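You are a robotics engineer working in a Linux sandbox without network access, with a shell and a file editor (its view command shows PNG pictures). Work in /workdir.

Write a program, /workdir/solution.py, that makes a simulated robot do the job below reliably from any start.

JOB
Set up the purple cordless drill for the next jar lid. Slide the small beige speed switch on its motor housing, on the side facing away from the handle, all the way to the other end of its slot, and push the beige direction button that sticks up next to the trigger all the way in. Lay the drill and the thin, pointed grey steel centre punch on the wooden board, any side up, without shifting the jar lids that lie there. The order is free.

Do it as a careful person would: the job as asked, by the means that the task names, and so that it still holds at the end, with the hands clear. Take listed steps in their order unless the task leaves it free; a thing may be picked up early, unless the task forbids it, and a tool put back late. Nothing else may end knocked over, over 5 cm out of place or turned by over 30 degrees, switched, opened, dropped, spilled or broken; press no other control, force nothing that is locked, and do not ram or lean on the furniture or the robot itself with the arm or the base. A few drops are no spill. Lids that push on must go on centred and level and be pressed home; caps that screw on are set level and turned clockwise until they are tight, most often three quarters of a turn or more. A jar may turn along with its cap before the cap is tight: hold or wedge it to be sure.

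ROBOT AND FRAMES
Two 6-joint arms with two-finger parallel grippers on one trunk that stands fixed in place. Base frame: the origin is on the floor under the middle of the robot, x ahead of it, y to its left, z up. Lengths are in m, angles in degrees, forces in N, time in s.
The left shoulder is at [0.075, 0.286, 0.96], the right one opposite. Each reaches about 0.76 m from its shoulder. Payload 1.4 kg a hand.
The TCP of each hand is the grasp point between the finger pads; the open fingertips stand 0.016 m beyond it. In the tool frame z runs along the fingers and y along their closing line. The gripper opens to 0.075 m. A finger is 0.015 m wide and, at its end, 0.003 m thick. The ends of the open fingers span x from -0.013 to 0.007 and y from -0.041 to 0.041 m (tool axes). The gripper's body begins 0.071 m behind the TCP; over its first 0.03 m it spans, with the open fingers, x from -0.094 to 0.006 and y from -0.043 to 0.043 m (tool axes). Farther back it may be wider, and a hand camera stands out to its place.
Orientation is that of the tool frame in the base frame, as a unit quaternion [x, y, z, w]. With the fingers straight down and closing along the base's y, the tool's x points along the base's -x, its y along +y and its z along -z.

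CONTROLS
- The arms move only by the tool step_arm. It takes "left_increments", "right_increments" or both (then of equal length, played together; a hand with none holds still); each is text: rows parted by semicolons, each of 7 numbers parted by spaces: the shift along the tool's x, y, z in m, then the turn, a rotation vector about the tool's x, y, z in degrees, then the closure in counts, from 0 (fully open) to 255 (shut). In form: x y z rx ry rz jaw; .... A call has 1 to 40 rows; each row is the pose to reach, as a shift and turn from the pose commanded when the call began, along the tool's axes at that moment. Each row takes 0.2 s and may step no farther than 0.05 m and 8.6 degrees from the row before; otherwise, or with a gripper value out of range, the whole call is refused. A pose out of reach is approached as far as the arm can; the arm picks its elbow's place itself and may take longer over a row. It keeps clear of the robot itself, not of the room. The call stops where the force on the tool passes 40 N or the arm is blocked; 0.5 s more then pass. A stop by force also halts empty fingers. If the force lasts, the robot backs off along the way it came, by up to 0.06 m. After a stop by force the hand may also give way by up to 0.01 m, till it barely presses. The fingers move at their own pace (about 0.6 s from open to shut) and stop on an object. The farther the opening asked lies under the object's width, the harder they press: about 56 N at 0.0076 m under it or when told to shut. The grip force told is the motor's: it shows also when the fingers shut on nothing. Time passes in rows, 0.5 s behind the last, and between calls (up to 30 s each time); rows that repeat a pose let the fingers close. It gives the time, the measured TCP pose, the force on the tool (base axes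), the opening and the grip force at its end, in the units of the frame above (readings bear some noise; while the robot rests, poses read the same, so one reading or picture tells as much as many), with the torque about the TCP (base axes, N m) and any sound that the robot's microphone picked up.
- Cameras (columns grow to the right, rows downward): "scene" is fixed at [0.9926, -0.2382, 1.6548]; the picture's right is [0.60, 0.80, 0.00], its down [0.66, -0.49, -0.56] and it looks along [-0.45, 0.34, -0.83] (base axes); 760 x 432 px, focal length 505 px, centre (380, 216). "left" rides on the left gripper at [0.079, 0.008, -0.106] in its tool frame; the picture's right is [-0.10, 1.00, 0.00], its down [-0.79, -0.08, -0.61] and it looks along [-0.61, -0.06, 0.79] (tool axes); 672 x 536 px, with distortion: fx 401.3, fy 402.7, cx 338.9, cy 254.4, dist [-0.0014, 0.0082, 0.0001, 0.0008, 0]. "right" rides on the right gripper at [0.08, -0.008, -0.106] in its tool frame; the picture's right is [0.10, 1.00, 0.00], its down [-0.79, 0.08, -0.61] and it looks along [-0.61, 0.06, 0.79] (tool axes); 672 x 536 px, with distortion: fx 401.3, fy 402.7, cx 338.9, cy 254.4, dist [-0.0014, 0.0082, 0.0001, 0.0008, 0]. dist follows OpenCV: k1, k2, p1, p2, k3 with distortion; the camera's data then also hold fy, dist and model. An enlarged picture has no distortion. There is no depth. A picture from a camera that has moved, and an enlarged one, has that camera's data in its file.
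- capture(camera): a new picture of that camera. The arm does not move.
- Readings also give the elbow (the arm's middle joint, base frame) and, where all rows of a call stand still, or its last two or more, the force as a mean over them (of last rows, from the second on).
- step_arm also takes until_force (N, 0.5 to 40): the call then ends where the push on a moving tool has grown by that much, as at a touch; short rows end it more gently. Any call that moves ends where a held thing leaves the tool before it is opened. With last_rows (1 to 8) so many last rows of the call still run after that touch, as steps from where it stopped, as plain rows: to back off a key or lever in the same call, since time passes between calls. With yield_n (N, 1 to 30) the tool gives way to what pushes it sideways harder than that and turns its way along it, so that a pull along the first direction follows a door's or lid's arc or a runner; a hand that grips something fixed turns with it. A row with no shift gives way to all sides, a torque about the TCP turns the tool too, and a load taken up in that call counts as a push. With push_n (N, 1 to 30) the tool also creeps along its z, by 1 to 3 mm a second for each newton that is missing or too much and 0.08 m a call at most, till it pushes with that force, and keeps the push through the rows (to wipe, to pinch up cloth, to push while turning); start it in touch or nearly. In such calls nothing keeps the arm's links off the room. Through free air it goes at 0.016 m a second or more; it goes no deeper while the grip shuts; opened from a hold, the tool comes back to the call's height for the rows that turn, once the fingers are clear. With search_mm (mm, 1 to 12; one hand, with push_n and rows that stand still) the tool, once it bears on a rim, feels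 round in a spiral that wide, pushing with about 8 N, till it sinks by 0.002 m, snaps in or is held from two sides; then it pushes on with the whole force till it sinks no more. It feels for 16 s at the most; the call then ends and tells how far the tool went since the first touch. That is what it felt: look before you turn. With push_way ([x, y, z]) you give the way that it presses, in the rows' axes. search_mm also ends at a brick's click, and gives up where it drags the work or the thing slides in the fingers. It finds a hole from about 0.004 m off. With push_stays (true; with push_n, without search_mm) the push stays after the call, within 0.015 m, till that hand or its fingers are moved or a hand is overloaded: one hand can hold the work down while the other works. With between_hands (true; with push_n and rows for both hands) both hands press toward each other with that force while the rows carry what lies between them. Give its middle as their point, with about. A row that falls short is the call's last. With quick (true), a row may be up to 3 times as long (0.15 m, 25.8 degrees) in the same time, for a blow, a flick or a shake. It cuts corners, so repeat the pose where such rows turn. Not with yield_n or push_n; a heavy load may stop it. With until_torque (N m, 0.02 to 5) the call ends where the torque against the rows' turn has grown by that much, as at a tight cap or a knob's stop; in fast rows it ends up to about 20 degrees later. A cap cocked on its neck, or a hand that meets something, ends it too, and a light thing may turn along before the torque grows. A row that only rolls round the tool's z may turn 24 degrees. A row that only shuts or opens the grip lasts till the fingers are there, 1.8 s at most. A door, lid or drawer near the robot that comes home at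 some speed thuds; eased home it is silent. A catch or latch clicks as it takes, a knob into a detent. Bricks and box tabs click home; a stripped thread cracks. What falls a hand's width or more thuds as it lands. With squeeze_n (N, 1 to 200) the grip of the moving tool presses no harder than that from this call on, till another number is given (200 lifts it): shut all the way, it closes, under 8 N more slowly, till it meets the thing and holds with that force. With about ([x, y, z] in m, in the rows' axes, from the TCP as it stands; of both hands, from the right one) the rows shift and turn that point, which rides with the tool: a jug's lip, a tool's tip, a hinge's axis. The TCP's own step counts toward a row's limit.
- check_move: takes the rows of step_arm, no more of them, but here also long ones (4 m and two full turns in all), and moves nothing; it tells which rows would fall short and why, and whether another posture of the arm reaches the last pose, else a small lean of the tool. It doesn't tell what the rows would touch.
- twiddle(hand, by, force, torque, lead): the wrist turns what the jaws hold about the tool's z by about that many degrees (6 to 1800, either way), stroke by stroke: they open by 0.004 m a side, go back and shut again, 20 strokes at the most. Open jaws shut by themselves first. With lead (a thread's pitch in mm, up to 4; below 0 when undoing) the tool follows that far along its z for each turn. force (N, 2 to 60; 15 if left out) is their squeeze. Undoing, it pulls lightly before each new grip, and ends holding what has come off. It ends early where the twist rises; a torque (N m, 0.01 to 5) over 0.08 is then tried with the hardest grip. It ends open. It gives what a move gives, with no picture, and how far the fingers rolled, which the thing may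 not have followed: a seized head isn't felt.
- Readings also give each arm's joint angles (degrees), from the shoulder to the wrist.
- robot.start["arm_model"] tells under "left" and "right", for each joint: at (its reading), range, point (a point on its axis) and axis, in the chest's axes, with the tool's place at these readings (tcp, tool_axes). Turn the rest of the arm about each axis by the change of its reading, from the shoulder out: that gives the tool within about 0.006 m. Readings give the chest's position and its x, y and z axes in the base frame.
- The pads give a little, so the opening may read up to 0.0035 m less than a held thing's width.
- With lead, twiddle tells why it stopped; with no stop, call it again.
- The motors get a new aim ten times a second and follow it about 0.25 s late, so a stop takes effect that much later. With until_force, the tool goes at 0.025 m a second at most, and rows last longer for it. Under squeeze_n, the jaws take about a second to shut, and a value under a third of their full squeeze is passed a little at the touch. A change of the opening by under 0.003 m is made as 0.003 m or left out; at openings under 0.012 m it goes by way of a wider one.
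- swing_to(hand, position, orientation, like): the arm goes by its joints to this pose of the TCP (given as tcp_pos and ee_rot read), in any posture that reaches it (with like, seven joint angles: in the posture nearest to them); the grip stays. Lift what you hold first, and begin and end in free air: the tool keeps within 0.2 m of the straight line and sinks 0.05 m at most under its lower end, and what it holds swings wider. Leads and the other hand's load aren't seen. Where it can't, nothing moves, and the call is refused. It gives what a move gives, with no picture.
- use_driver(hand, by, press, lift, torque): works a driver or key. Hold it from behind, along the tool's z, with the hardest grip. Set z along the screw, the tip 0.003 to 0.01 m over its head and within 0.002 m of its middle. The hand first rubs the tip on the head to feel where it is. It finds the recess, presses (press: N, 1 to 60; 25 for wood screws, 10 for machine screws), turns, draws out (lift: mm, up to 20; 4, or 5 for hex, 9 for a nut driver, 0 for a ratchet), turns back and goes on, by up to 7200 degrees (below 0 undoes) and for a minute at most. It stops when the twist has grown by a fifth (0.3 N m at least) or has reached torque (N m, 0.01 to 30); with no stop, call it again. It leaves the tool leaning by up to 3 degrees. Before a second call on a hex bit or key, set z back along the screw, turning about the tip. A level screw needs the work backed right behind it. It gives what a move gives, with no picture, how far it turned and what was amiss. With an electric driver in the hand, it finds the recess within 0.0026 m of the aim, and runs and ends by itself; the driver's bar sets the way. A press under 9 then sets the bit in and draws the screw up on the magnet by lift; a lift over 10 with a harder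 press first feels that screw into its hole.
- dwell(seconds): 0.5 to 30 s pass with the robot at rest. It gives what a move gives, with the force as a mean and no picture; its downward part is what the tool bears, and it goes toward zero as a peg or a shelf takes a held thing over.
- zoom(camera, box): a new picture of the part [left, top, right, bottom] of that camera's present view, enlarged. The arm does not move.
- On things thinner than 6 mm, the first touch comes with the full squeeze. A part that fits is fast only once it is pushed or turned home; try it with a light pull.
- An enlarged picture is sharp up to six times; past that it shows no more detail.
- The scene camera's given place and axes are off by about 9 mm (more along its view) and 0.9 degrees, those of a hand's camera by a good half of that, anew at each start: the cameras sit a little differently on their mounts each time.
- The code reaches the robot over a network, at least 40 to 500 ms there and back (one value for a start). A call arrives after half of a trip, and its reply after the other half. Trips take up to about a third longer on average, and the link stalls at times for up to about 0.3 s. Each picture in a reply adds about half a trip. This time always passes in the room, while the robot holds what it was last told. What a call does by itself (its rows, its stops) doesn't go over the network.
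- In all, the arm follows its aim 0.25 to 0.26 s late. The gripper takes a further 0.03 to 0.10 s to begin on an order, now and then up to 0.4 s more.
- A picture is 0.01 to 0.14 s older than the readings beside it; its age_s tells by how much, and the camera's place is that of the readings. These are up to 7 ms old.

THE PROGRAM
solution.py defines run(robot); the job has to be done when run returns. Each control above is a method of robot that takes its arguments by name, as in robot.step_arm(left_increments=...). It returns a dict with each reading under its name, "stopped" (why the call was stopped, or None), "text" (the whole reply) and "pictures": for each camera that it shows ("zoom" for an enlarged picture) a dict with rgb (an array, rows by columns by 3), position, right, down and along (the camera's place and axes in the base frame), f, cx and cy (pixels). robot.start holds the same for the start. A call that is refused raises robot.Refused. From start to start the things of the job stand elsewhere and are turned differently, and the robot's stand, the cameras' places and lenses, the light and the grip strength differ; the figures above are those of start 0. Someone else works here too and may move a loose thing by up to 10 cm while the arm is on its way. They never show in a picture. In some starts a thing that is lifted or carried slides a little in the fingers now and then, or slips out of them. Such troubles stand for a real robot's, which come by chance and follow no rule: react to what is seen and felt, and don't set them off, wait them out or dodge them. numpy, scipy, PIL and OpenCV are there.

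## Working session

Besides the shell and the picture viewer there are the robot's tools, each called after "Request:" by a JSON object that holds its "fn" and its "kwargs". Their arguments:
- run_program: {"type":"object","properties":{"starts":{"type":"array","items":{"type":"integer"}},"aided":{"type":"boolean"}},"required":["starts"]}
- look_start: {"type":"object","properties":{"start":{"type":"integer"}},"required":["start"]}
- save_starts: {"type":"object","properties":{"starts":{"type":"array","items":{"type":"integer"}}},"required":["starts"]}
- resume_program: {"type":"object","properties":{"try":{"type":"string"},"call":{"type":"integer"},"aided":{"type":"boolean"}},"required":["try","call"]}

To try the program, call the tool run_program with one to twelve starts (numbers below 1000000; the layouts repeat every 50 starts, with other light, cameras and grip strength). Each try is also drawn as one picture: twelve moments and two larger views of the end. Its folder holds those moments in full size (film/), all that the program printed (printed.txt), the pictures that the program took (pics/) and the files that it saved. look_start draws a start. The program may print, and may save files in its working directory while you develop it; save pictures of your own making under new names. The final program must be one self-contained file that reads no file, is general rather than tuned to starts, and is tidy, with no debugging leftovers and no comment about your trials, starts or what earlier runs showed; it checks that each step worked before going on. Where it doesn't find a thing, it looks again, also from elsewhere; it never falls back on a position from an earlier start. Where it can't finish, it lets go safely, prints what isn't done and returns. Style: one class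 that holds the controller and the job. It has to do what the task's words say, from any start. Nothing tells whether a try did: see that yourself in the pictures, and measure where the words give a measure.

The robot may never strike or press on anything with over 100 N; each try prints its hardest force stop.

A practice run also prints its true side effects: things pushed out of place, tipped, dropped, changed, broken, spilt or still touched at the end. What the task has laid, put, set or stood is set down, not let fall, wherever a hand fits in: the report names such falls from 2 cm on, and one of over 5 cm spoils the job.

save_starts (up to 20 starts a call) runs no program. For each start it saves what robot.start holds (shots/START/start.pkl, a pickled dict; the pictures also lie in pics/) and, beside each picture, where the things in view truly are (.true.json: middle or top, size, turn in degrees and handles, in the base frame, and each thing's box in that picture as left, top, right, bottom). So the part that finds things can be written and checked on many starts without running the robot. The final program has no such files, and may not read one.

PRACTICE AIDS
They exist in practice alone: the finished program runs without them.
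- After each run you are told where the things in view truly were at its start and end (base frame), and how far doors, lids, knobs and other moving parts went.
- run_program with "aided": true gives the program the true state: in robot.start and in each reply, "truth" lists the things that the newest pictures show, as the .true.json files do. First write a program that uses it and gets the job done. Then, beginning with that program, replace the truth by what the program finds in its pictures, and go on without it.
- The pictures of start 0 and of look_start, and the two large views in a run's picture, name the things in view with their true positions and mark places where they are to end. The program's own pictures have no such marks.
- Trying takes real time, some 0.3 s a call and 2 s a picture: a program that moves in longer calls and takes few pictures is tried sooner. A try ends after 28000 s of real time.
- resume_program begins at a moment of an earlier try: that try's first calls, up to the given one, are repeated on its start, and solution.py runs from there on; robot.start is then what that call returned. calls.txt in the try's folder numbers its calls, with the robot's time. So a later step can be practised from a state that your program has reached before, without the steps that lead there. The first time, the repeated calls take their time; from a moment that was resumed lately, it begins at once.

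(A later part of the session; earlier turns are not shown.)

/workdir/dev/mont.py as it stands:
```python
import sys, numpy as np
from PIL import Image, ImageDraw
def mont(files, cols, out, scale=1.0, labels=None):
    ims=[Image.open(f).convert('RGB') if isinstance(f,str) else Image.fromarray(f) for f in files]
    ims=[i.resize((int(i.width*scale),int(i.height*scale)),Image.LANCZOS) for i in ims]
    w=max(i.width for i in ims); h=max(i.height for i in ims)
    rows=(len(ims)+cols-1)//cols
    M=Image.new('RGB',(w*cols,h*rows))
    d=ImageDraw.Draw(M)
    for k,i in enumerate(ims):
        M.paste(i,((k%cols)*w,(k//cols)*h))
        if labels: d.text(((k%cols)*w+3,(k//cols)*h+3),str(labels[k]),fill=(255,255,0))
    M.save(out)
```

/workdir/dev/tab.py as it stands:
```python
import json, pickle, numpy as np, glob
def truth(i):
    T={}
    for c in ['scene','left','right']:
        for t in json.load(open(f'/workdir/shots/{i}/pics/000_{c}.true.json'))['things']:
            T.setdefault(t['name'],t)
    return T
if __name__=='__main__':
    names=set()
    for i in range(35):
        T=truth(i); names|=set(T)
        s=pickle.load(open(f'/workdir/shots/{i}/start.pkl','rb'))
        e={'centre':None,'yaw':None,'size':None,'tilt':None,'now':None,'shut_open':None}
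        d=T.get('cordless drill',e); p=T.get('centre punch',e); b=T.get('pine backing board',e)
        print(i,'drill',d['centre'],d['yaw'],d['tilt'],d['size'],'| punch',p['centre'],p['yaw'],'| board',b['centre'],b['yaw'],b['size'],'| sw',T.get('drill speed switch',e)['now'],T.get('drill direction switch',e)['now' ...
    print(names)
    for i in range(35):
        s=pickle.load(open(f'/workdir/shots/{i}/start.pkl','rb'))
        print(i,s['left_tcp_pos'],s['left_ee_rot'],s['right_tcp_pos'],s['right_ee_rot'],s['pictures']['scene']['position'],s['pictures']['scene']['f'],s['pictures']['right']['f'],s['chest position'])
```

```bash
cd /workdir/dev/src; cat f_plan.py | head -270
```

```text
# ---------------------------------------------------------------------------------- ways to handle them

STANDOFF = 0.1  # a hand lines up this far back along its fingers
FINGERTIP = np.array([0.0, 0.0, 0.016])
HANDLE_YAW = 78.0


def make_grip(point, heading, pinch, tilts, costs, hanging, side=0.0, creep=0.0):
    """A way to hold a thing: the fingers' pinch lies on its point.

    The thing can pivot about the closing line, so it may be taken and set down at any of the tilts.
    In the air it hangs as if it had been taken at the tilt called hanging, and as it is set
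    down it swings back by creep.
    """
    return SimpleNamespace(point=np.array(point), heading=heading, pinch=np.array(pinch), side=side,
                           tilts=np.array(tilts, float), costs=np.array(costs, float), hanging=hanging,
                           overshoot=turn(Z, heading) @ shift(x=creep) @ turn(Z, -heading))


def tool_of(grip, stance):
    """The tool's pose for a stance: the pinch's x, y and z, the heading and the tilt."""
    x, y, z, heading, tilt = np.moveaxis(np.asarray(stance), -1, 0)
    return shift(x, y, z) @ pointing(heading, tilt, grip.side) @ shift(*-grip.pinch)


def stance_of(grip, pose, tilt):
    return np.r_[apply(pose, grip.point), yaw_of(pose) + grip.heading, tilt]


def tool_on(grip, tilt):
    """The tool's pose in the frame of the thing that it grips."""
    return tool_of(grip, stance_of(grip, identity(), tilt))


def on_handle(along):
    return apply(flat(-0.0035, 0.0007, 0, HANDLE_YAW), [along, 0, 0])


def pressing_tools():
    """Poses of the shut fingers on top of the direction button, in the drill's frame, and their costs."""
    heading, tilt = combinations(np.arange(0, 360, 45), (0, 10, 20))
    aim = shift(0.0064, 0.0278 - 0.0016 * np.abs(np.sin(np.radians(heading))), 0.0257)
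    return aim @ pointing(heading, tilt) @ shift(-0.0002 * tilt, 0, -FINGERTIP[2]), tilt / 15


def sliding_tools(way):
    """Poses in the drill's frame with the fingers' sloped edge on the housing, to push the switch that way along x."""
    swing, lean = combinations((0, -15, 15), (0, -15, 15))
    aim = shift(0.0097 - 0.0235 * way, 0.0885, 0)
    return aim @ pointing(swing - 90, 40, lean) @ shift(0.0123, 0, -0.0082), (np.abs(swing) + np.abs(lean)) / 12


FROM_MOTOR = make_grip(on_handle(-0.032), HANDLE_YAW - 180, (-0.006, 0, 0.001), (0, 10, 20, 30, 38),
                       (0, 0, 0.3, 0.8, 2), hanging=-8, creep=-0.009)
FROM_BATTERY = make_grip(on_handle(-0.023), HANDLE_YAW, (-0.005, 0, 0.002), (20, 28, 35, 42, 48),
                         (1.2, 0.5, 0, 0.5, 3), hanging=52, creep=0.014)
COLLAR_GRIPS = [make_grip((0.059, 0.0605, 0), heading, (-0.002, 0, 0.004), [tilt], [(side / 12)**2 + tilt / 40], tilt, side)
                for heading, tilts in ((180, (10, 20, 30, 38)), (0, (0, 15)))
                for tilt, side in zip(*combinations(tilts, (0, -10, 10, -16, 16)))]
DRILL_THING = SimpleNamespace(
    name="drill", parts=DRILL, fit=fit_drill_near, least_quality=(0.35, 0.35), half_height=DRILL_HALF_HEIGHT, weight=10.5, mass_centre=np.array([0.015, 0.01, 0]),
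    opening=FULL_OPENING, release=0.062, held_width=(0.034, 0.056), middle=np.zeros(3), droop=10.0, check_lift=0.0,
    feet=np.array([(-30, 60, 0), (35, 60, 0), (0, -97, 0)]) / 1000,
    balls=np.array([(-40, 60, 0, 31), (0, 60, 0, 33), (40, 60, 0, 30), (85, 60, 0, 19), (0, 5, 0, 26), (-12, -40, 0, 25),
                    (-24, -100, 0, 34), (12, -100, 0, 34)] + [(x, 60, 0, 8) for x in range(115, 210, 15)]) / 1000,
    grips=[FROM_MOTOR, FROM_BATTERY])
PUNCH_THING = SimpleNamespace(
    name="punch", parts=PUNCH, fit=fit_punch, least_quality=(0.4, 0.3), half_height=PUNCH_HALF_HEIGHT, weight=0.5, mass_centre=np.zeros(3),
    opening=0.028, release=0.024, held_width=(0.005, 0.016), middle=np.array([0.017, 0, 0]), droop=0.0, check_lift=0.014,
    feet=np.array([(-34, 0, 0), (60, 0, 0)]) / 1000,
    balls=np.array([(x, 0, 0, 7) for x in range(-28, 65, 15)]) / 1000,
    grips=[make_grip((0.003, 0, -PUNCH_HALF_HEIGHT), heading, FINGERTIP + (0.006 * np.sign(tilt), -0.00015 * side, 0), [tilt],
                     [abs(tilt) / 25 + (side / 12)**2], tilt, side)
           for heading, tilt, side in zip(*combinations((0, 180), (-22, -10, 0, 15, 30, 38), (0, -12, 12, -24, 24)))])

# ----------------------------------------------------------------------------------------------- planning

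HOPELESS = 60.0  # the cost from which a plan isn't tried
NO_WAY = 2 * HOPELESS  # the same for a whole chain of steps
CARRY_COST = 3.0


def risk(slack, scale):
    """The cost of having only so much room to spare."""
    return 3 * np.exp(np.minimum(-slack / scale, 3)) + 15 * (slack < 0)


def prism(area, top, bottom=0.0, pad=0.0):
    return SimpleNamespace(distance=distance_to(area), top=top, bottom=bottom, pad=pad)


def discs(centres, radius):
    return np.any([length(MAP - np.asarray(centre)[:2]) < radius for centre in centres] + [MAP[..., 0] > np.inf], 0)


def footprint(parts, pose):
    return area_under(*(apply(pose, part.corners) for part in parts))


def fixed_obstacles():
    return {"table": prism(np.ones(MAP.shape[:2], bool), TABLE_TOP),
            "platform": prism(area_under(PLATFORM.corners), PLATFORM.corners[:, 2].max(), pad=0.012,
                              bottom=PLATFORM.corners[:, 2].min()),
            "posts": prism(discs([arm_base(hand) for hand in HANDS] + [MAST.corners.mean(0)], 0.055), 2.0, BOARD_TOP)}


def obstacles_in(scene):
    """Everything that a hand or a carried thing could hit, as named upright prisms."""
    drill, punch = scene.poses["drill"], scene.poses["punch"]
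    return {**fixed_obstacles(),
            "clutter": prism(scene.clutter, TABLE_TOP + 0.022),
            "board": prism(footprint(BOARD, scene.board), BOARD_TOP),
            "lids": prism(discs(scene.lids, LID_RADIUS), BOARD_TOP + LID_HEIGHT, pad=0.008),
            "drill": prism(footprint([part for part in DRILL if part is not BIT], drill), drill[2, 3] + DRILL_HALF_HEIGHT),
            "drill bit": prism(footprint([BIT], drill), drill[2, 3] + 0.004),
            "punch": prism(footprint(PUNCH, punch), punch[2, 3] + PUNCH_HALF_HEIGHT)}


def make_scene(earlier, views, board, drill, punch):
    """All that planning needs to know of the table. Lids that were seen earlier may be hidden now."""
    lids = [lid for view in views for lid in find_lids(view, board)]
    if earlier.board is not None:
        board = board @ turn(Z, 180 * (board[:3, 0] @ earlier.board[:3, 0] < 0))
        lids += [apply(board @ inverse(earlier.board), lid) for lid in earlier.lids]
    lids = [lid for count, lid in enumerate(lids) if all(length(lid - other) > 1.5 * LID_RADIUS for other in lids[:count])]
    bare = seen = behind_things = False
    for view in views:
        things = copy.copy(view)
        things.hidden = np.zeros_like(view.hidden)
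        for parts, pose in ((DRILL, drill), (PUNCH, punch), (BOARD, board)):
            hide_parts(things, parts, pose, 3)
        covered = sample(things.hidden, project(view, map_points(TABLE_TOP))) > 0
        bare_here, seen_here = bare_table(view)
        bare, seen, behind_things = bare | bare_here, seen | seen_here & ~covered, behind_things | covered
    table = table_outline(bare | behind_things & ~seen)
    shaded = distance_to(footprint(DRILL, drill) | footprint(BOARD, board)) < 0.025
    clutter = ndimage.binary_erosion(table, iterations=3) & seen & ~bare & ~shaded
    scene = SimpleNamespace(board=board, lids=lids, poses={"drill": drill, "punch": punch}, failures=earlier.failures,
                            bare=bare, clutter=ndimage.binary_opening(clutter, np.ones((2, 2))),
                            support={TABLE_TOP: distance_to(~table) - 0.03,
                                     BOARD_TOP: edge_margin(board, map_points(BOARD_TOP)) - 0.008})
    scene.obstacles = obstacles_in(scene)
    return scene


def without(scene, thing):
    """The scene as it will be once a thing is out of the way."""
    scene = copy.copy(scene)
    scene.obstacles = {name: obstacle for name, obstacle in scene.obstacles.items() if not name.startswith(thing.name)}
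    return scene


def all_but(scene, thing):
    return list(without(scene, thing).obstacles.values())


def above(obstacles, level):
    return [obstacle for obstacle in obstacles if obstacle.top > level + 0.002]


def clearance(obstacles, balls, from_above=False):
    """The least gap between sets of balls and obstacles, in space or as seen from above."""
    cells, z = cells_of(balls), balls[..., 2]
    gap = np.full(z.shape, np.inf)
    for obstacle in obstacles:
        rise = 0 if from_above else np.maximum(np.maximum(z - obstacle.top, obstacle.bottom - z), 0)
        gap = np.minimum(gap, np.hypot(obstacle.distance[cells], rise) - obstacle.pad)
    return (gap - balls[..., 3]).min(-1)


def reach_risk(hand, tools):
    joints, stretch = solve_joints(hand, tools)
    room = np.minimum(joints - JOINT_LOW, JOINT_HIGH - joints).min(-1)
    return risk(stretch - 0.002, 0.008) + risk(room - 1, 5) + HOPELESS * ((stretch < 0) | (room < 0))


def approach_risk(scene, hand, tools, opening, obstacles, lift=0.0):
    """The cost of bringing a hand to poses along its fingers. Poses where it has failed cost more."""
    back = tools @ shift(z=-STANDOFF)
    total = np.maximum(reach_risk(hand, tools), reach_risk(hand, back))
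    open_ = total < HOPELESS
    balls = hand_balls(opening)
    stages = (shift(z=lift) @ tools[open_], tools[open_] @ shift(z=-STANDOFF / 2), back[open_])
    total[open_] += risk(np.min([clearance(obstacles, moved_balls(stage, balls)) for stage in stages], 0), 0.01)
    for failed in scene.failures[hand]:
        apart = length(spot(tools) - spot(failed)) / 0.05 + length(tools[..., :3, 2] - failed[:3, 2]) / 0.3
        total += 4 * np.exp(-apart - length(tools[..., :3, 0] - failed[:3, 0]))
    return total


def grip_risks(scene, thing, hand, grip, poses, opening=None):
    """The cost of gripping a thing at each of its poses, with each tilt."""
    tools = poses[..., None, :, :] @ np.array([tool_on(grip, tilt) for tilt in grip.tilts])
    return grip.costs + approach_risk(scene, hand, tools, opening or thing.opening, all_but(scene, thing), thing.check_lift)


def level_under(thing, poses):
    return np.where(poses[..., 2, 3] - thing.half_height > TABLE_TOP + BOARD_THICKNESS / 2, BOARD_TOP, TABLE_TOP)


def goal_risk(scene, thing, poses):
    """The cost of leaving a thing at poses. Best is the middle of the board, toward its end without lids."""
    lids = np.sign(sum(apply(inverse(scene.board), lid)[0] for lid in scene.lids))
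    local = apply(inverse(scene.board) @ poses, thing.middle)[..., :2] + (0.05 * lids, 0)
    margin = ((0.13, 0.11) - np.abs(local)).min(-1)
    on_board = (level_under(thing, poses) == BOARD_TOP) & (edge_margin(scene.board, apply(poses, thing.feet)).min(-1) > -0.01)
    return np.where(on_board, 8 * np.exp(-np.maximum(margin, 0) / 0.015) - 400 * np.minimum(margin, 0), np.inf)


def resting_risk(scene, thing, level, poses, reserved=()):
    support = scene.support[level][cells_of(apply(poses, thing.feet))].min(-1)
    gap = clearance(above(all_but(scene, thing), level) + list(reserved), moved_balls(poses, thing.balls), True)
    return risk(support, 0.012) + risk(gap, 0.016)


def make_places(poses, costs):
    return SimpleNamespace(poses=poses, costs=costs, setting={})


def resting_places(scene, thing, level, grain, reserved=()):
    """Poses in which a thing can lie on the table or the board, and what each costs."""
    yaws = np.arange(0, 360, 3 + 450 * grain)
    if level == BOARD_TOP:
        x, y, yaw = combinations(np.arange(-0.18, 0.18, grain), np.arange(-0.12, 0.12, grain), yaws)
        poses = scene.board @ flat(x, y, thing.half_height, yaw)
    else:
        x, y, yaw = combinations(np.arange(0.24, 0.68, grain), np.arange(-0.4, 0.41, grain), yaws)
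        poses = flat(x, y, level + thing.half_height, yaw)
    poses = poses[scene.support[level][cells_of(apply(poses, thing.feet))].min(-1) > 0]
    poses = poses[np.any([length(spot(poses) - arm_base(hand)) < 0.75 for hand in HANDS], 0)]
    costs = resting_risk(scene, thing, level, poses, reserved)
    return poses[costs < 10], costs[costs < 10]


def goal_places(scene, thing, grain, reserved=()):
    poses, costs = resting_places(scene, thing, BOARD_TOP, grain, reserved)
    costs = costs + goal_risk(scene, thing, poses)
    return make_places(poses[costs < 25], costs[costs < 25])


def setting_risks(scene, thing, hand, grip, places):
    """The cost of setting a thing down at each place with a grip, and the best tilt for it."""
    if (hand, id(grip)) not in places.setting:
        risks = grip_risks(scene, thing, hand, grip, places.poses @ grip.overshoot, thing.release)
        places.setting[hand, id(grip)] = places.costs + risks.min(-1), grip.tilts[risks.argmin(-1)]
    return places.setting[hand, id(grip)]


def hanging_poses(thing, grip, tools):
    """How a thing hangs in the fingers at these tool poses: level across, and with its front end drooping."""
    pivot = flat(*grip.point, HANDLE_YAW)
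    droop = pivot @ turn(X, [0.0, thing.droop]) @ inverse(pivot)
    return (tools @ inverse(tool_on(grip, grip.hanging)))[..., None, :, :] @ droop


def route_ends(option, index):
    """The first and the last stance of a carry, with headings that the wrist can turn between."""
    ends = np.array([stance_of(option.grip, option.start, option.take_tilt),
                     stance_of(option.grip, option.goals[index] @ option.grip.overshoot, option.set_tilts[index])])
    bearings = np.degrees(np.arctan2(*(ends[:, :2] - arm_base(option.hand)[:2]).T[::-1]))
    ends[:, 3] = bearings + (ends[:, 3] - bearings + 180) % 360 - 180
    return ends


def plan_route(scene, thing, hand, grip, first, last):
    """The lowest safe way to carry a thing from one stance to another: its cost and four stances."""
    lift, lead, swing = combinations(np.arange(0.03, 0.15, 0.012), (0, 0.15, 0.3), (0, 0.5, 1))
    risen = first + lead[:, None] * (last - first)
    risen[:, 4] += swing * (grip.tilts[np.abs(grip.tilts - grip.hanging).argmin()] - risen[:, 4])
    over = np.tile(last, (len(lift), 1))
```

```bash
cd /workdir/dev/src; cat f_plan.py | tail -n +271; cat ../z_debug.py; cat ../faults.sh; cat ../ed.py
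```

```text
    risen[:, 2] = over[:, 2] = max(first[2], last[2]) + lift
    corners = np.stack(np.broadcast_arrays(first, risen, over, last), 1)
    levels = [stance[2] - grip.point[2] - thing.half_height for stance in (first, last)]
    obstacles = all_but(scene, thing)
    legs = ((np.linspace(0.25, 0.75, 3), above(obstacles, levels[0] + 0.004), 0.008),
            (np.linspace(0, 1, 11), obstacles, 0.012), (np.array([0.5]), above(obstacles, levels[1] + 0.004), 0.008))
    total = 12 * lift + 3 * lead + 0.2 * swing
    reach = np.zeros(len(lift))
    for leg, (shares, near, scale) in enumerate(legs):
        tools = tool_of(grip, corners[:, leg, None] + shares[:, None] * np.diff(corners, axis=1)[:, leg, None])
        load = moved_balls(hanging_poses(thing, grip, tools), thing.balls)
        gap = np.minimum(clearance(near, load).min(-1), clearance(near, moved_balls(tools, hand_balls(thing.held_width[1]))))
        over_lids = clearance([scene.obstacles["lids"]], load, True).min((1, 2)) < 0
        total = total + risk(gap.min(1), scale) + 0.1 * thing.weight * over_lids
        reach = np.maximum(reach, reach_risk(hand, tools).max(1))
    total = total + reach
    return total.min(), corners[total.argmin()]


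def carry_options(scene, thing, grips, start, places):
    """For each hand and grip that can take a thing at start: the cost of bringing it to each place."""
    options = []
    for hand in HANDS:
        for grip in grips:
            taking = grip_risks(scene, thing, hand, grip, start)
            if taking.min() < HOPELESS:
                options.append(SimpleNamespace(thing=thing, hand=hand, grip=grip, start=start, goals=places.poses,
                                               cost=taking.min(), take_tilt=grip.tilts[taking.argmin()]))
    options = sorted(options, key=lambda option: option.cost)[:24]
    for option in options:
        setting, option.set_tilts = setting_risks(scene, thing, option.hand, option.grip, places)
        option.costs = CARRY_COST + option.cost + setting
    return options


def make_carry(option, index, route, load, cost):
    return SimpleNamespace(thing=option.thing, hand=option.hand, grip=option.grip, goal=option.goals[index],
                           route=route, load=load, cost=option.costs[index] + cost)


def with_route(scene, option, index):
    """The whole carry of an option to one of its goals."""
    cost, route = plan_route(scene, option.thing, option.hand, option.grip, *route_ends(option, index))
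    return make_carry(option, index, route, option.thing.weight, cost)


def best_carry(scene, thing, start, places, tries):
    """The best carry of a thing to any of the places; None if there is none."""
    ranked = [(option.costs[index], option, index) for option in carry_options(scene, thing, thing.grips, start, places)
              for index in spread_out(places.poses, option.costs, tries, 0.03)]
    best = SimpleNamespace(cost=HOPELESS)
    for least, option, index in sorted(ranked, key=lambda item: item[0])[:2 * tries]:
        if least < best.cost:
            best = min(best, with_route(scene, option, index), key=lambda carry: carry.cost)
    return best if best.cost < HOPELESS else None


def press_risks(scene, hand, drills):
    tools, costs = pressing_tools()
    return costs + approach_risk(scene, hand, drills[..., None, :, :] @ tools, 0.0, all_but(scene, DRILL_THING))


def slide_risks(scene, hand, drills, way):
    tools, costs = sliding_tools(way)
    return costs + np.maximum(*(approach_risk(scene, hand, drills[..., None, :, :] @ shift(x=way * past) @ tools, 0.0,
                                              all_but(scene, DRILL_THING)) for past in (0.0, 0.04)))


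def hold_risks(scene, hand, drills):
    return grip_risks(scene, DRILL_THING, hand, FROM_BATTERY, drills)


def plan_press(scene, drill):
    costs = np.array([press_risks(scene, hand, drill) for hand in HANDS])
    hand, index = np.unravel_index(costs.argmin(), costs.shape)
    return SimpleNamespace(hand=HANDS[hand], tool=pressing_tools()[0][index], cost=costs.min())


def plan_slide(scene, drill, way):
    """Which hand holds the drill down, and how, while the other slides the switch."""
    plans = []
    grip = FROM_BATTERY
    holds, slides = np.array([tool_on(grip, tilt) for tilt in grip.tilts]), sliding_tools(way)[0]
    for hand in HANDS:
        holder = arm_balls(OTHER[hand], drill @ holds, DRILL_THING.held_width[1])[:, None]
        gap = np.minimum(*(ball_gap(holder, arm_balls(hand, drill @ slides @ shift(z=-back), 0.0)) for back in (0, STANDOFF)))
        costs = hold_risks(scene, OTHER[hand], drill)[:, None] + slide_risks(scene, hand, drill, way) + risk(gap - 0.015, 0.015)
        hold, slide = np.unravel_index(costs.argmin(), costs.shape)
        plans.append(SimpleNamespace(hand=hand, hold_tilt=grip.tilts[hold], index=slide, tool=slides[slide], cost=costs.min()))
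    return min(plans, key=lambda plan: plan.cost)


def work_spots(scene, goals, press, slide_way):
    """The places where the drill can be worked on, each costed with that work and the way on to a goal."""
    thing = DRILL_THING
    poses, costs = (np.concatenate(both) for both in zip(*(resting_places(scene, thing, level, 0.02)
                                                           for level in (TABLE_TOP, BOARD_TOP))))

    def sliding(drills):
        return np.min([hold_risks(scene, OTHER[hand], drills).min(-1) + slide_risks(scene, hand, drills, slide_way).min(-1)
                       for hand in HANDS], 0)

    def leaving(drills):
        ways = [CARRY_COST + grip_risks(scene, thing, hand, grip, drills).min(-1)
                + setting_risks(scene, thing, hand, grip, goals)[0].min(initial=np.inf)
                for hand in HANDS for grip in thing.grips]
        return np.min(ways + [goal_risk(scene, thing, drills)], 0)

    def pressing(drills):
        return np.min([press_risks(scene, hand, drills).min(-1) for hand in HANDS], 0)

    resting = costs
    for work in [sliding] * abs(slide_way) + [leaving] + [pressing] * press:
        costs = costs + work(poses)
        kept = costs < min(costs.min(initial=np.inf) + 12, NO_WAY)
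        poses, costs, resting = poses[kept], costs[kept], resting[kept]
    spots = make_places(poses, resting)
    spots.work = costs - resting
    return spots


def plan_carries(scene, start, spots, goals, press, slide_way):
    """Where to work on a drill that lies at start, and where to leave it.

    The plan's first is the carry to the work spot and its last the carry from there to the board;
    either is None if it isn't needed. press and slide_way tell what work is left.
    """
    options = carry_options(scene, DRILL_THING, DRILL_THING.grips, start, spots)
    costs = np.min([option.costs for option in options] + [np.full(len(spots.poses), np.inf)], 0) + spots.work
    best = SimpleNamespace(spot=start, first=None, last=None, cost=NO_WAY)
    for index in [None] + spread_out(spots.poses, costs, 10, 0.06):
        plan = SimpleNamespace(spot=start, first=None, last=None, cost=0.0)
        if index is not None:
            if costs[index] >= best.cost:
                break
            plan.first = min((with_route(scene, option, index) for option in options), key=lambda carry: carry.cost)
            plan.spot, plan.cost = plan.first.goal, plan.first.cost
        plan.cost += plan_slide(scene, plan.spot, slide_way).cost if slide_way else 0
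        plan.cost += plan_press(scene, plan.spot).cost if press else 0
        last, staying = best_carry(scene, DRILL_THING, plan.spot, goals, 3), goal_risk(scene, DRILL_THING, plan.spot)
        if last is not None and last.cost < staying:
            plan.last = last
        plan.cost += plan.last.cost if plan.last else staying
        best = min(best, plan, key=lambda plan: plan.cost)
    return best


def drags(scene, work_left):
    """A few short drags of the drill by its collar, to where it is easier to take or better to leave."""
    thing, start = DRILL_THING, scene.poses["drill"]
    level, collar = float(level_under(thing, start)), shift(*COLLAR_GRIPS[0].point)
    x, y, yaw = combinations(np.arange(-0.1, 0.101, 0.02), np.arange(-0.1, 0.101, 0.02), np.arange(-45, 46, 15))
    shares = np.linspace(0, 1, 5)[:, None]
    ways = shift(shares * x, shares * y) @ start @ collar @ turn(Z, shares * yaw) @ inverse(collar)
    resting = resting_risk(scene, thing, level, ways)
    ends = make_places(ways[-1], 10 * np.hypot(x, y) + np.abs(yaw) / 30 + np.maximum(resting.max(0) - resting[0], resting[-1]))
    taking = np.min([grip_risks(scene, thing, hand, grip, ends.poses).min(-1) for hand in HANDS for grip in thing.grips], 0)
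    after = np.minimum(CARRY_COST + 2 * taking, np.inf if work_left else goal_risk(scene, thing, ends.poses))
    options = carry_options(scene, thing, COLLAR_GRIPS, start, ends)
    found = []
    for index in spread_out(ends.poses, after + np.min([option.costs for option in options], 0), 3, 0.06) if options else []:
        option = min(options, key=lambda option: option.costs[index])
        found.append(make_carry(option, index, route_ends(option, index).repeat(2, 0), 0.0, 0.0))
    return found


def plan_drill(scene, press, slide_way):
    """The best plan for the drill; its first may also be a drag."""
    goals = goal_places(scene, DRILL_THING, 0.007)
    spots = work_spots(scene, goals, press, slide_way)
    best = plan_carries(scene, scene.poses["drill"], spots, goals, press, slide_way)
    for drag in drags(scene, press or slide_way) if best.cost > 7 * (1 + press + abs(slide_way)) else []:
        plan = plan_carries(scene, drag.goal, spots, goals, press, slide_way)
        plan.first, plan.cost = drag, plan.cost + drag.cost
        best = min(best, plan, key=lambda plan: plan.cost)
    return best


def spread_out(poses, costs, count, apart):
    """The indices of the cheapest poses that differ from one another."""
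    marks = np.concatenate([spot(poses), apply(poses, (0.15, 0, 0))], -1)
    costs, chosen = costs.copy(), []
    while len(chosen) < count and np.isfinite(costs.min(initial=np.inf)):
        chosen.append(costs.argmin())
        costs[length(marks - marks[chosen[-1]]) < 0.7 * apart] = np.inf
    return chosen


def plan_punch(scene, drill_plan):
    """The carry of the punch to a place on the board that the drill and the hands on it won't need."""
    area = discs([], 0)
    for pose in [drill_plan.spot] + ([drill_plan.last.goal] if drill_plan.last else []):
        if level_under(DRILL_THING, pose) == BOARD_TOP:
            area |= footprint(DRILL, pose) | discs(apply(pose, [on_handle(-0.03), (0.02, 0.09, 0)]), 0.04)
    goals = goal_places(scene, PUNCH_THING, 0.012, [prism(area, BOARD_TOP, pad=0.006)])
    farness = np.min([length(spot(goals.poses) - arm_base(hand)) for hand in HANDS], 0)
    likely = np.argsort(goals.costs + risk(0.7 - farness, 0.03))[:1500]
    carry = best_carry(scene, PUNCH_THING, scene.poses["punch"], make_places(goals.poses[likely], goals.costs[likely]), 4)
    if carry is None:
        raise RuntimeError("found no way to carry the punch")
    return carry


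def plan_travel(scene, hand, start, goal, opening, other_arm):
    """Tool poses that take a free hand from start to goal: by its joints, and lifted over what is in the way."""
    shares = np.linspace(0, 1, 17)
    first, last = solve_joints(hand, np.array([start, goal]))[0]
    lift, pull = combinations((0, 0.03, 0.06, 0.1, 0.15), (0, 0.1, 0.2))
    hump = np.clip(4 * np.minimum(shares, 1 - shares), 0, 1)
    tools = joint_frames(hand, first + shares[:, None] * (last - first))[-1]
    offsets = pull[:, None, None] * (arm_base(hand) - spot(tools)) * (1, 1, 0) + lift[:, None, None] * UP
    ways = shift(*np.moveaxis(hump[:, None] * offsets, -1, 0)) @ tools
    inner = ways[:, 1:-1]
    gap = np.minimum(clearance(scene.obstacles.values(), moved_balls(inner, hand_balls(opening))),
                     ball_gap(arm_balls(hand, inner, opening), other_arm))
    costs = (risk(gap, 0.02) + reach_risk(hand, inner)).mean(1) + 2 * lift + pull
    return np.concatenate([ways[costs.argmin(), 1:-1], goal[None]])


def parking_poses(hand, eye):
    """Tool poses beside the robot, first those in which the arm hides the least of the table from eye."""
    heading, radius = combinations(OUTWARD[hand] * np.arange(40, 116, 15), (0.24, 0.3))
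    tools = shift(*arm_base(hand)[:2], 1.03) @ turn(Z, heading) @ shift(x=radius) @ FINGERS_DOWN
    shadows = on_level(eye, arm_balls(hand, tools, FULL_OPENING)[..., :3], TABLE_TOP)
    hiding = np.exp(-(length(shadows[..., :2] - (0.5, 0)) / 0.45)**4).sum(1)
    return tools[np.argsort(hiding + np.abs(np.abs(heading) - 70) / 50 + reach_risk(hand, tools))]


def poses_before_bare_table(scene, hand):
    """Tool poses in which a hand's camera sees its open fingertips against bare table, the best first."""
    x, y, heading = combinations(np.arange(0.22, 0.55, 0.04), np.arange(-0.5, 0.51, 0.04), np.arange(-90, 91, 30))
    tools = shift(x, y, 0.92) @ pointing(heading, 0)
    behind = on_level(apply(tools, HAND_CAMERA)[:, None], apply(tools, hand_balls(FULL_OPENING)[:4, :3]), TABLE_TOP)
    costs = risk(distance_to(~scene.bare)[cells_of(behind)].min(1) - 0.02, 0.02) + length(spot(tools) - arm_base(hand))
    costs += reach_risk(hand, tools) + risk(clearance(scene.obstacles.values(), moved_balls(tools, hand_balls(FULL_OPENING))), 0.02)
    return tools[spread_out(tools, costs, 4, 0.06)]




# ===== development only =====
import pickle, time, traceback
np.set_printoptions(precision=3, suppress=True, linewidth=170)
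_LOG = open('detail.txt', 'w'); _N = [0]; _DATA = []
def _d(*a): print(*a, file=_LOG, flush=True)
def _mm(v): return np.round(np.asarray(v) * 1000).astype(int)
def _truth(o):
    T = {t['name']: t for t in o.get('truth', [])}
    f = lambda n: (T[n].get('now') if 'now' in T[n] else (list(_mm(T[n]['centre']).tolist()), T[n].get('yaw'), T[n].get('tilt'))) if n in T else None
    return ' '.join(f'{k}={f(n)}' for k, n in (('D', 'cordless drill'), ('P', 'centre punch'), ('B', 'pine backing board'), ('sw', 'drill speed switch'), ('bt', 'drill direction switch'), ('tr', 'drill trigger'), ('L1', 'drilled jar lid'), ('L2', 'pilot-holed jar lid')) if n in T)
class _Robot:
    def __init__(s, r): s.r = r; s.start = r.start; s.Refused = r.Refused; s.last = None
    def step_arm(s, **k):
        _N[0] += 1; o = s.r.step_arm(**k); s.k = k
        for l in o['text'].split('\n'):
            if 'out of reach' in l or l.startswith('stopped'): _d('  !!', l[:260])
        return o
    def capture(s, **k):
        _N[0] += 1; s.last = o = s.r.capture(**k); _d('  #', _N[0], 'capture', k['camera'], _truth(o)); return o
    def swing_to(s, **k):
        _N[0] += 1
        try: o = s.r.swing_to(**k)
        except s.Refused as e: _N[0] -= 1; _d('  swing refused', e); raise
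        h = k['hand']; _d('  #', _N[0], 'swing', h[0], _mm(np.array(o[h + '_tcp_pos']) - k['position']), o['stopped'] or ''); return o
    def zoom(s, **k):
        _N[0] += 1; return s.r.zoom(**k)
def _over(view, parts, pose, name):
    im = (255 * (view.rgb / 255.) ** 0.7).astype(np.uint8); im[view.hidden > 0] = im[view.hidden > 0] // 2 + np.array([50, 0, 0], np.uint8)
    for ps, po in zip(parts, pose):
        for u in project(view, contour(view, ps, po, 4 * pixel_size(view, spot(po)), 'table')[0]): cv2.circle(im, (int(round(u[0])), int(round(u[1]))), 0, (0, 255, 0), -1)
    cv2.imwrite(name, im[..., ::-1])
def _wrap(owner, name, after=None, before=None):
    f = owner[name] if isinstance(owner, dict) else getattr(owner, name)
    def g(*a, **k):
        if before: before(*a, **k)
        try: r = f(*a, **k)
        except RuntimeError:
            if name == 'move': after(None, *a, **k)
            raise
        if after: after(r, *a, **k)
        return r
    owner.__setitem__(name, g) if isinstance(owner, dict) else setattr(owner, name, g)
def _moved(r, j, ways, stride):
    o = j.readings
    for h, w in ways.items():
        _d('  #', _N[0], h[0], 'at', _mm(spot(j.tool(h))), 'err', _mm(spot(j.tool(h) - w[-1])), np.degrees(spin_of(inverse(w[-1]) @ j.tool(h))).round().astype(int), 'F', o[h + '_force'], 'w', o[h + '_width'], o['stopped'] or '', 'REACH' if 'out of reach' in o['text'] else '', o.get('sound') or '')
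def _fitted(thing):
    def after(r, view, guess, radius):
        _d('  fit', thing.name, 'q %.2f seen %.2f' % (r.quality, r.seen), 'moved', _mm(spot(r.pose - guess)), np.degrees(spin_of(r.pose @ inverse(guess))).round(1), 'at', _mm(spot(r.pose)))
        _over(view, [thing.parts], [r.pose], f'o{_N[0]:03d}.jpg'); _DATA.append((_N[0], thing.name, {**vars(view), 'blurs': {}, 'rgb': None}, guess, r.pose))
    return after
def _surveyed(r, j):
    s = j.scene; _d('SURVEY', [(n, _mm(spot(p)).tolist(), round(yaw_of(p))) for n, p in [('B', s.board), *s.poses.items()]], 'lids', len(s.lids))
    im = np.full(MAP.shape[:2] + (3,), 60, np.uint8); im[s.support[TABLE_TOP] > -0.03] = 150; im[s.bare & (s.support[TABLE_TOP] > -0.03)] = 220; im[s.clutter] = (90, 90, 255); im[footprint(BOARD, s.board)] = (60, 120, 170)
    im[discs(s.lids, LID_RADIUS)] = 255; im[area_under(PLATFORM.corners)] = 0; im[footprint(DRILL, s.poses['drill'])] = (200, 0, 130); im[footprint(PUNCH, s.poses['punch'])] = 0
    cv2.imwrite(f'map{_N[0]:03d}.png', im[::-1, ::-1])
import builtins
_SAID = []
def _say(*a): _d('==', *a); _SAID.append(f'[{_N[0]}]' + ' '.join(map(str, a)))
def print(*a, **k):
    if k.get('file'): return builtins.print(*a, **k)
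    _d('==', *a); t = ' '.join(map(str, a))
    if _SAID and _SAID[-1].split(']', 1)[1].rstrip('+') == t: _SAID[-1] += '+'
    else: _SAID.append(f'[{_N[0]}]' + t)
def _carry(j, c): _say(c.thing.name, c.hand[0] + f'{c.grip.heading:.0f}', f'c{c.cost:.0f}'); _d('  ', f's{c.grip.side:.0f} t{c.route[0,4]:.0f}>{c.route[3,4]:.0f} up{1000*(c.route[2,2]-c.route[3,2]):.0f} to', _mm(spot(c.goal)), round(yaw_of(c.goal)))
_wrap(DrillJob, 'move', _moved); _wrap(DrillJob, 'survey', _surveyed); _wrap(DrillJob, 'carry', before=_carry)
for _n in ('press_button', 'slide_switch'): _wrap(DrillJob, _n, before=lambda j, n=_n: _say(n[:5]))
for _n in ('touch_down', 'travel', 'withdraw', 'bear'): _wrap(DrillJob, _n, before=lambda j, *a, n=_n: _d(' ', n, *(a[1:] if n == 'bear' else ())))
for _t in (DRILL_THING, PUNCH_THING): _wrap(_t, 'fit', _fitted(_t))
_wrap(globals(), 'fit_fingertips', lambda r, v, t: (_d('  tips q %.2f' % r.quality, (spot(inverse(t) @ r.pose) * 1000).round(1)), _over(v, [gripper_parts(0.075)], [r.pose], f'o{_N[0]:03d}.jpg')))
_wrap(globals(), 'button_area', lambda r, *a: _d('  button area', r)); _wrap(globals(), 'switch_position', lambda r, *a: _d('  switch', r))
_wrap(globals(), 'fit_punch', lambda r, v, g, *a: _d('  punch? q %.2f seen %.2f' % (r.quality, r.seen), _mm(spot(r.pose))))
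_wrap(globals(), 'fit_board', lambda r, v, g: _d('  board q %.2f seen %.2f' % (r.quality, r.seen), _mm(spot(r.pose - g))))
def run(robot):
    j = DrillJob(_Robot(robot)); t0 = time.process_time()
    try: j.run()
    except Exception: traceback.print_exc(file=sys.stdout)
    builtins.print(' '.join(_SAID), 'cpu', round(time.process_time() - t0)); pickle.dump(_DATA, open('data.pkl', 'wb'))
import sys
# usage: faults.sh "['blindP','drop11.5']"  (mode = list[start % len])
cd /workdir/dev; sed "s/_MODES_HERE/$1/" z_faults.py > /tmp/zf.py; ./build.sh dev /tmp/zf.py
def sub(f,a,b,n=1):
    f='/workdir/dev/'+f; s=open(f).read(); assert s.count(a)>=1,(f,a)
    if n==1: assert s.count(a)==1,(f,a,s.count(a))
    open(f,'w').write(s.replace(a,b))
def cut(f,a,b,new):
    f='/workdir/dev/'+f; s=open(f).read(); i=s.index(a); j=s.index(b,i); open(f,'w').write(s[:i]+new+s[j:])
G='src/g_job.py'; P='src/f_plan.py'; F='src/e_find.py'; V='src/c_vision.py'; A='src/b_arm.py'; D='src/d_things.py'; Z='z_debug.py'
```

```bash
cd /workdir/dev; cat z_faults.py; ls ../runs | tail -12; cat ../runs/028_start87/printed.txt ../runs/028_start88/printed.txt ../runs/028_start90/printed.txt; grep -n "board q" ../runs/028_start87/detail.txt
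```

```text
# ===== fault injection, development only =====
import os
_MODES = _MODES_HERE
_m = re.findall(r'start(\d+)', os.getcwd())
_MODE = [None]; _FIRED = [False]
def _pick(robot):
    D = [t for t in robot.start['truth'] if t['name'] == 'centre punch']
    key = int(_m[-1]) if _m else int(1e4 * robot.start['left_tcp_pos'][0])
    _MODE[0] = _MODES[key % len(_MODES)]; _say('FAULT', _MODE[0], os.getcwd()[-12:] if not _m else '')
_fp, _fd, _bear, _next, _run = DrillJob.find_punch, find_drill, DrillJob.bear, DrillJob.do_next_step, run
def _find_punch(j, camera, view, board):
    return None if _MODE[0] == 'blindP' and camera == 'scene' and not j.scene.poses else _fp(j, camera, view, board)
def find_drill(view, board):
    if _MODE[0] == 'blindD' and view.eye[2] > 1.5 and not _FIRED[0]: return None
    r = _fd(view, board); _FIRED[0] |= _MODE[0] == 'blindD' and r is not None; return r
def _bear2(j, c, a, b):
    kind = 'dropP' if c.thing is PUNCH_THING else 'drop1' if c.grip is FROM_MOTOR else 'drop2' if c.grip is FROM_BATTERY else ''
    if _MODE[0].startswith(kind or '-') and not _FIRED[0] and (a, b) == (0, 2):
        _FIRED[0] = True; a = float(_MODE[0][5:]); _bear(j, c, 0, a); _say('drop')
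        try: j.set_opening(c.hand, 0.07)
        except RuntimeError: pass
        j.set_opening(c.hand, 0.0)
    return _bear(j, c, a, b)
def _next2(j):
    s = j.scene
    if not _FIRED[0]:
        if _MODE[0] == 'movedD' and np.isfinite(goal_risk(s, PUNCH_THING, s.poses['punch'])):
            _FIRED[0] = True; s.poses['drill'] = shift(-0.06, -0.05) @ s.poses['drill'] @ turn(Z, 15); s.obstacles = obstacles_in(s)
        if _MODE[0] == 'movedB':
            _FIRED[0] = True; T = shift(-0.03, 0.06); s.board = T @ s.board; s.lids = [apply(T, l) for l in s.lids]; s.obstacles = obstacles_in(s)
            s.support[BOARD_TOP] = edge_margin(s.board, map_points(BOARD_TOP)) - 0.008
    return _next(j)
DrillJob.find_punch, DrillJob.bear, DrillJob.do_next_step = _find_punch, _bear2, _next2
def run(robot): _pick(robot); _run(robot)
027_start78
027_start79
027_start80
027_start81
027_start83
028_start84
028_start85
028_start86
028_start87
028_start88
028_start89
028_start90
[0]FAULT movedB  [9]punch l180 c7 [43]drill r-102 c9 [68]press [95]slide [136]drill l78 c9 [161]The job is done. cpu 51
[0]FAULT dropP1.5  [11]punch l0 c10 [31]drop [34]Trouble: the punch slipped out of the fingers. [90]punch l0 c36 [94]Trouble: the punch isn't where it was seen. [139]punch l180 c11 [209]drill r180 c6 [268]drill r-102 c14 [327]press [386]slide [462]drill l78 c12 [501]The job is done. cpu 136
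[0]FAULT drop21.5  [9]punch l0 c8 [45]drill r180 c6 [75]drill r-102 c8 [98]press [126]slide [168]drill l78 c8 [178]drop [181]Trouble: the drill slipped out of the fingers. [218]drill l180 c12 [278]Trouble: can't find the drill.++++++++++ [678]The job is done. cpu 213
10:  board q 0.89 seen 1.00 [ -8  12 -10]
42:  board q 0.60 seen 0.79 [-18   7 -11]
59:  board q 0.83 seen 1.00 [ -8  12 -10]
84:  board q 0.85 seen 0.99 [ -4   9 -10]
99:  board q 0.88 seen 1.00 [ -8  12 -10]
140:  board q 0.87 seen 1.00 [ -8  12 -10]
197:  board q 0.85 seen 1.00 [ -8  12 -10]
218:  board q 0.91 seen 0.83 [-3  8 -9]
234:  board q 0.74 seen 1.00 [-12  19 -10]
```

```bash
cd /workdir/dev; cat lib.py; cat audit.py | head -60; cat t50.py
```

```text
import glob,pickle,json,time,os
for _f in sorted(glob.glob('/workdir/dev/src/[a-y]_*.py')): exec(compile(open(_f).read(),_f,'exec'))
np.set_printoptions(precision=3,suppress=True,linewidth=170)
from mont import mont
from tab import truth
def shot(i): return pickle.load(open(f'/workdir/shots/{i}/start.pkl','rb'))
def tpose(t,key='centre'): return flat(*t[key],t['yaw'])
def draw(view,items,scale=1,g=0.7):
    im=(255*(view.rgb/255.)**g).astype(np.uint8); im[view.hidden>0]=im[view.hidden>0]//2+np.array([60,0,0],np.uint8)
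    im=cv2.resize(im,None,fx=scale,fy=scale,interpolation=cv2.INTER_CUBIC)
    for parts,pose in items:
        P=contour(view,parts,pose,3*pixel_size(view,spot(pose))/scale*1.3,'table')[0]
        for u in (project(view,P)+.5)*scale-.5: cv2.circle(im,(int(round(u[0])),int(round(u[1]))),0 if scale<2 else 1,(0,255,0),-1)
    return im
def loadpic(path):
    d=json.load(open(path[:-4]+'.json')); d=d.get('camera',d) if isinstance(d.get('camera'),dict) else d
    d['rgb']=np.ascontiguousarray(cv2.imread(path)[...,::-1]); return d
import re
def handpics(run):
    N=[int(l.split()[1]) for l in open(f'/workdir/runs/{run}/detail.txt') if re.search('capture (left|right)',l)]
    F=[f for f in sorted(glob.glob(f'/workdir/runs/{run}/pics/*.png'))[3:] if f.endswith(('left.png','right.png'))]
    return dict(zip(N,F))
def looks(run):
    H=handpics(run)
    for n,name,v,guess,pose in pickle.load(open(f'/workdir/runs/{run}/data.pkl','rb')):
        v=SimpleNamespace(**v); v.rgb=loadpic(H[n])['rgb']; yield n,name,v,guess,pose
def zooms(run):
    """(call, zoom view, quality logged, guess xyz, true punch centre)"""
    L=open(f'/workdir/runs/{run}/detail.txt').read().split('\n')
    F=sorted(glob.glob(f'/workdir/runs/{run}/pics/*.png'),key=lambda f:int(os.path.basename(f).split('_')[0]))[3:]
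    C=camera_correction(make_view(loadpic([f for f in F if 'scene' in f][0]),identity())); Z=iter([f for f in F if 'zoom' in f]); cam=None; P=None
    for l in L:
        if 'capture' in l:
            cam=l.split()[3]; n=int(l.split()[1]); m=re.search(r'P=\(\[(.*?)\], (.*?),',l)
            if m: P=flat(*np.array(eval(m[1]))/1000,float(m[2]))@shift(x=0.017)@turn(Z_,180)
        if 'punch?' in l and cam=='scene':
            yield n,next(Z),C,float(l.split()[2]),np.array([float(x) for x in l.split('[')[1].strip(']').split()])/1000,P
Z_=2
def punchset():
    for f in sorted(glob.glob('/workdir/dev/punchset/*.pkl')):
        d,g,real,P=pickle.load(open(f,'rb')); d['rgb']=cv2.imdecode(d['rgb'],1); d['hidden']=cv2.imdecode(d['hidden'],0)
        yield os.path.basename(f)[:-4],SimpleNamespace(**d),g,real,P
def states(run):
    S={}
    for l in open(f'/workdir/runs/{run}/detail.txt'):
        if 'capture' in l: S[int(l.split()[1])]={k:float(v) for k,v in re.findall(r'(sw|bt|tr)=(\S+)',l)}
    return S
def phases(run):
    S={};p=None
    for l in open(f'/workdir/runs/{run}/detail.txt'):
        if l.startswith('=='): p=l.split()[1]
        if 'capture' in l: S[int(l.split()[1])]=p
    return S
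def allruns(first=18): return [r for r in sorted(os.listdir('/workdir/runs')) if int(r[:3])>=first and os.path.exists(f'/workdir/runs/{r}/data.pkl')]
exec(open('/workdir/dev/lib.py').read())
import sys
for run in allruns(int(sys.argv[1])):
    if len(sys.argv)>2 and int(run[:3])>int(sys.argv[2]): continue
    first={};last={};bts=set()
    for l in open(f'/workdir/runs/{run}/detail.txt'):
        if 'capture' in l:
            for k,p,y,t in re.findall(r'(\w+)=\(\[(.*?)\], (.*?), (.*?)\)',l):
                last[k]=(np.array(eval(p))/1000,eval(y),eval(t)); first.setdefault(k,last[k])
            for v in re.findall(r'bt=(\S+)',l): bts.add(float(v)*1000)
    if 'B' not in last: print(run,'no truth'); continue
    B=flat(*last['B'][0],last['B'][1]); m=lambda k:int(1000*(np.array((.13,.11))-abs(apply(inverse(B),last[k][0])[:2]+(.05,0))).min())
    D=flat(*last['D'][0],last['D'][1]); P=flat(*last['P'][0],last['P'][1])@shift(x=.017)@turn(Z,180)
    lids=distance_to(discs(apply(B,[[.065,-.041,0],[.157,.063,0]]),LID_RADIUS)); fd,fp=footprint(DRILL,D),footprint(PUNCH,P)
    print(run[1:].replace('_start','/'),'zone',m('D'),m('P'),'z',int(1000*last['D'][0][2]),last['D'][2],int(1000*last['P'][0][2]),'feet',int(1000*edge_margin(B,apply(D,DRILL_THING.feet)).min()),int(1000*edge_margin(B,apply(P,PUNCH_THING.feet)).min()),
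      'gaps',int(1000*lids[fd].min()),int(1000*lids[fp].min()),int(1000*distance_to(fd)[fp].min()),'moved',[int(1000*length(first[k][0]-last[k][0])) for k in ('B','L1','L2') if k in last],'bt',*[b for b in bts if abs(b)!=4])
# moves of things that the program didn't cause
exec(open('/workdir/dev/lib.py').read())
import sys
for run in allruns(int(sys.argv[1])):
    last={};step='';touched=set()
    for l in open(f'/workdir/runs/{run}/detail.txt'):
        if l.startswith('=='): step=l[3:].strip()[:20]
        if l.startswith(('  bear','  touch_down')): touched.add('P' if step.startswith('punch') else 'D')
        if 'capture' in l:
            for k,p,y,t in re.findall(r'(\w+)=\(\[(.*?)\], (.*?), (.*?)\)',l):
                p=np.array(eval(p))
                if k in last and k not in touched and length(p-last[k])>4: print(run,l.split()[1],step,k,last[k],p)
                last[k]=p
                if 'scene' not in l or not step: touched.discard(k)
```

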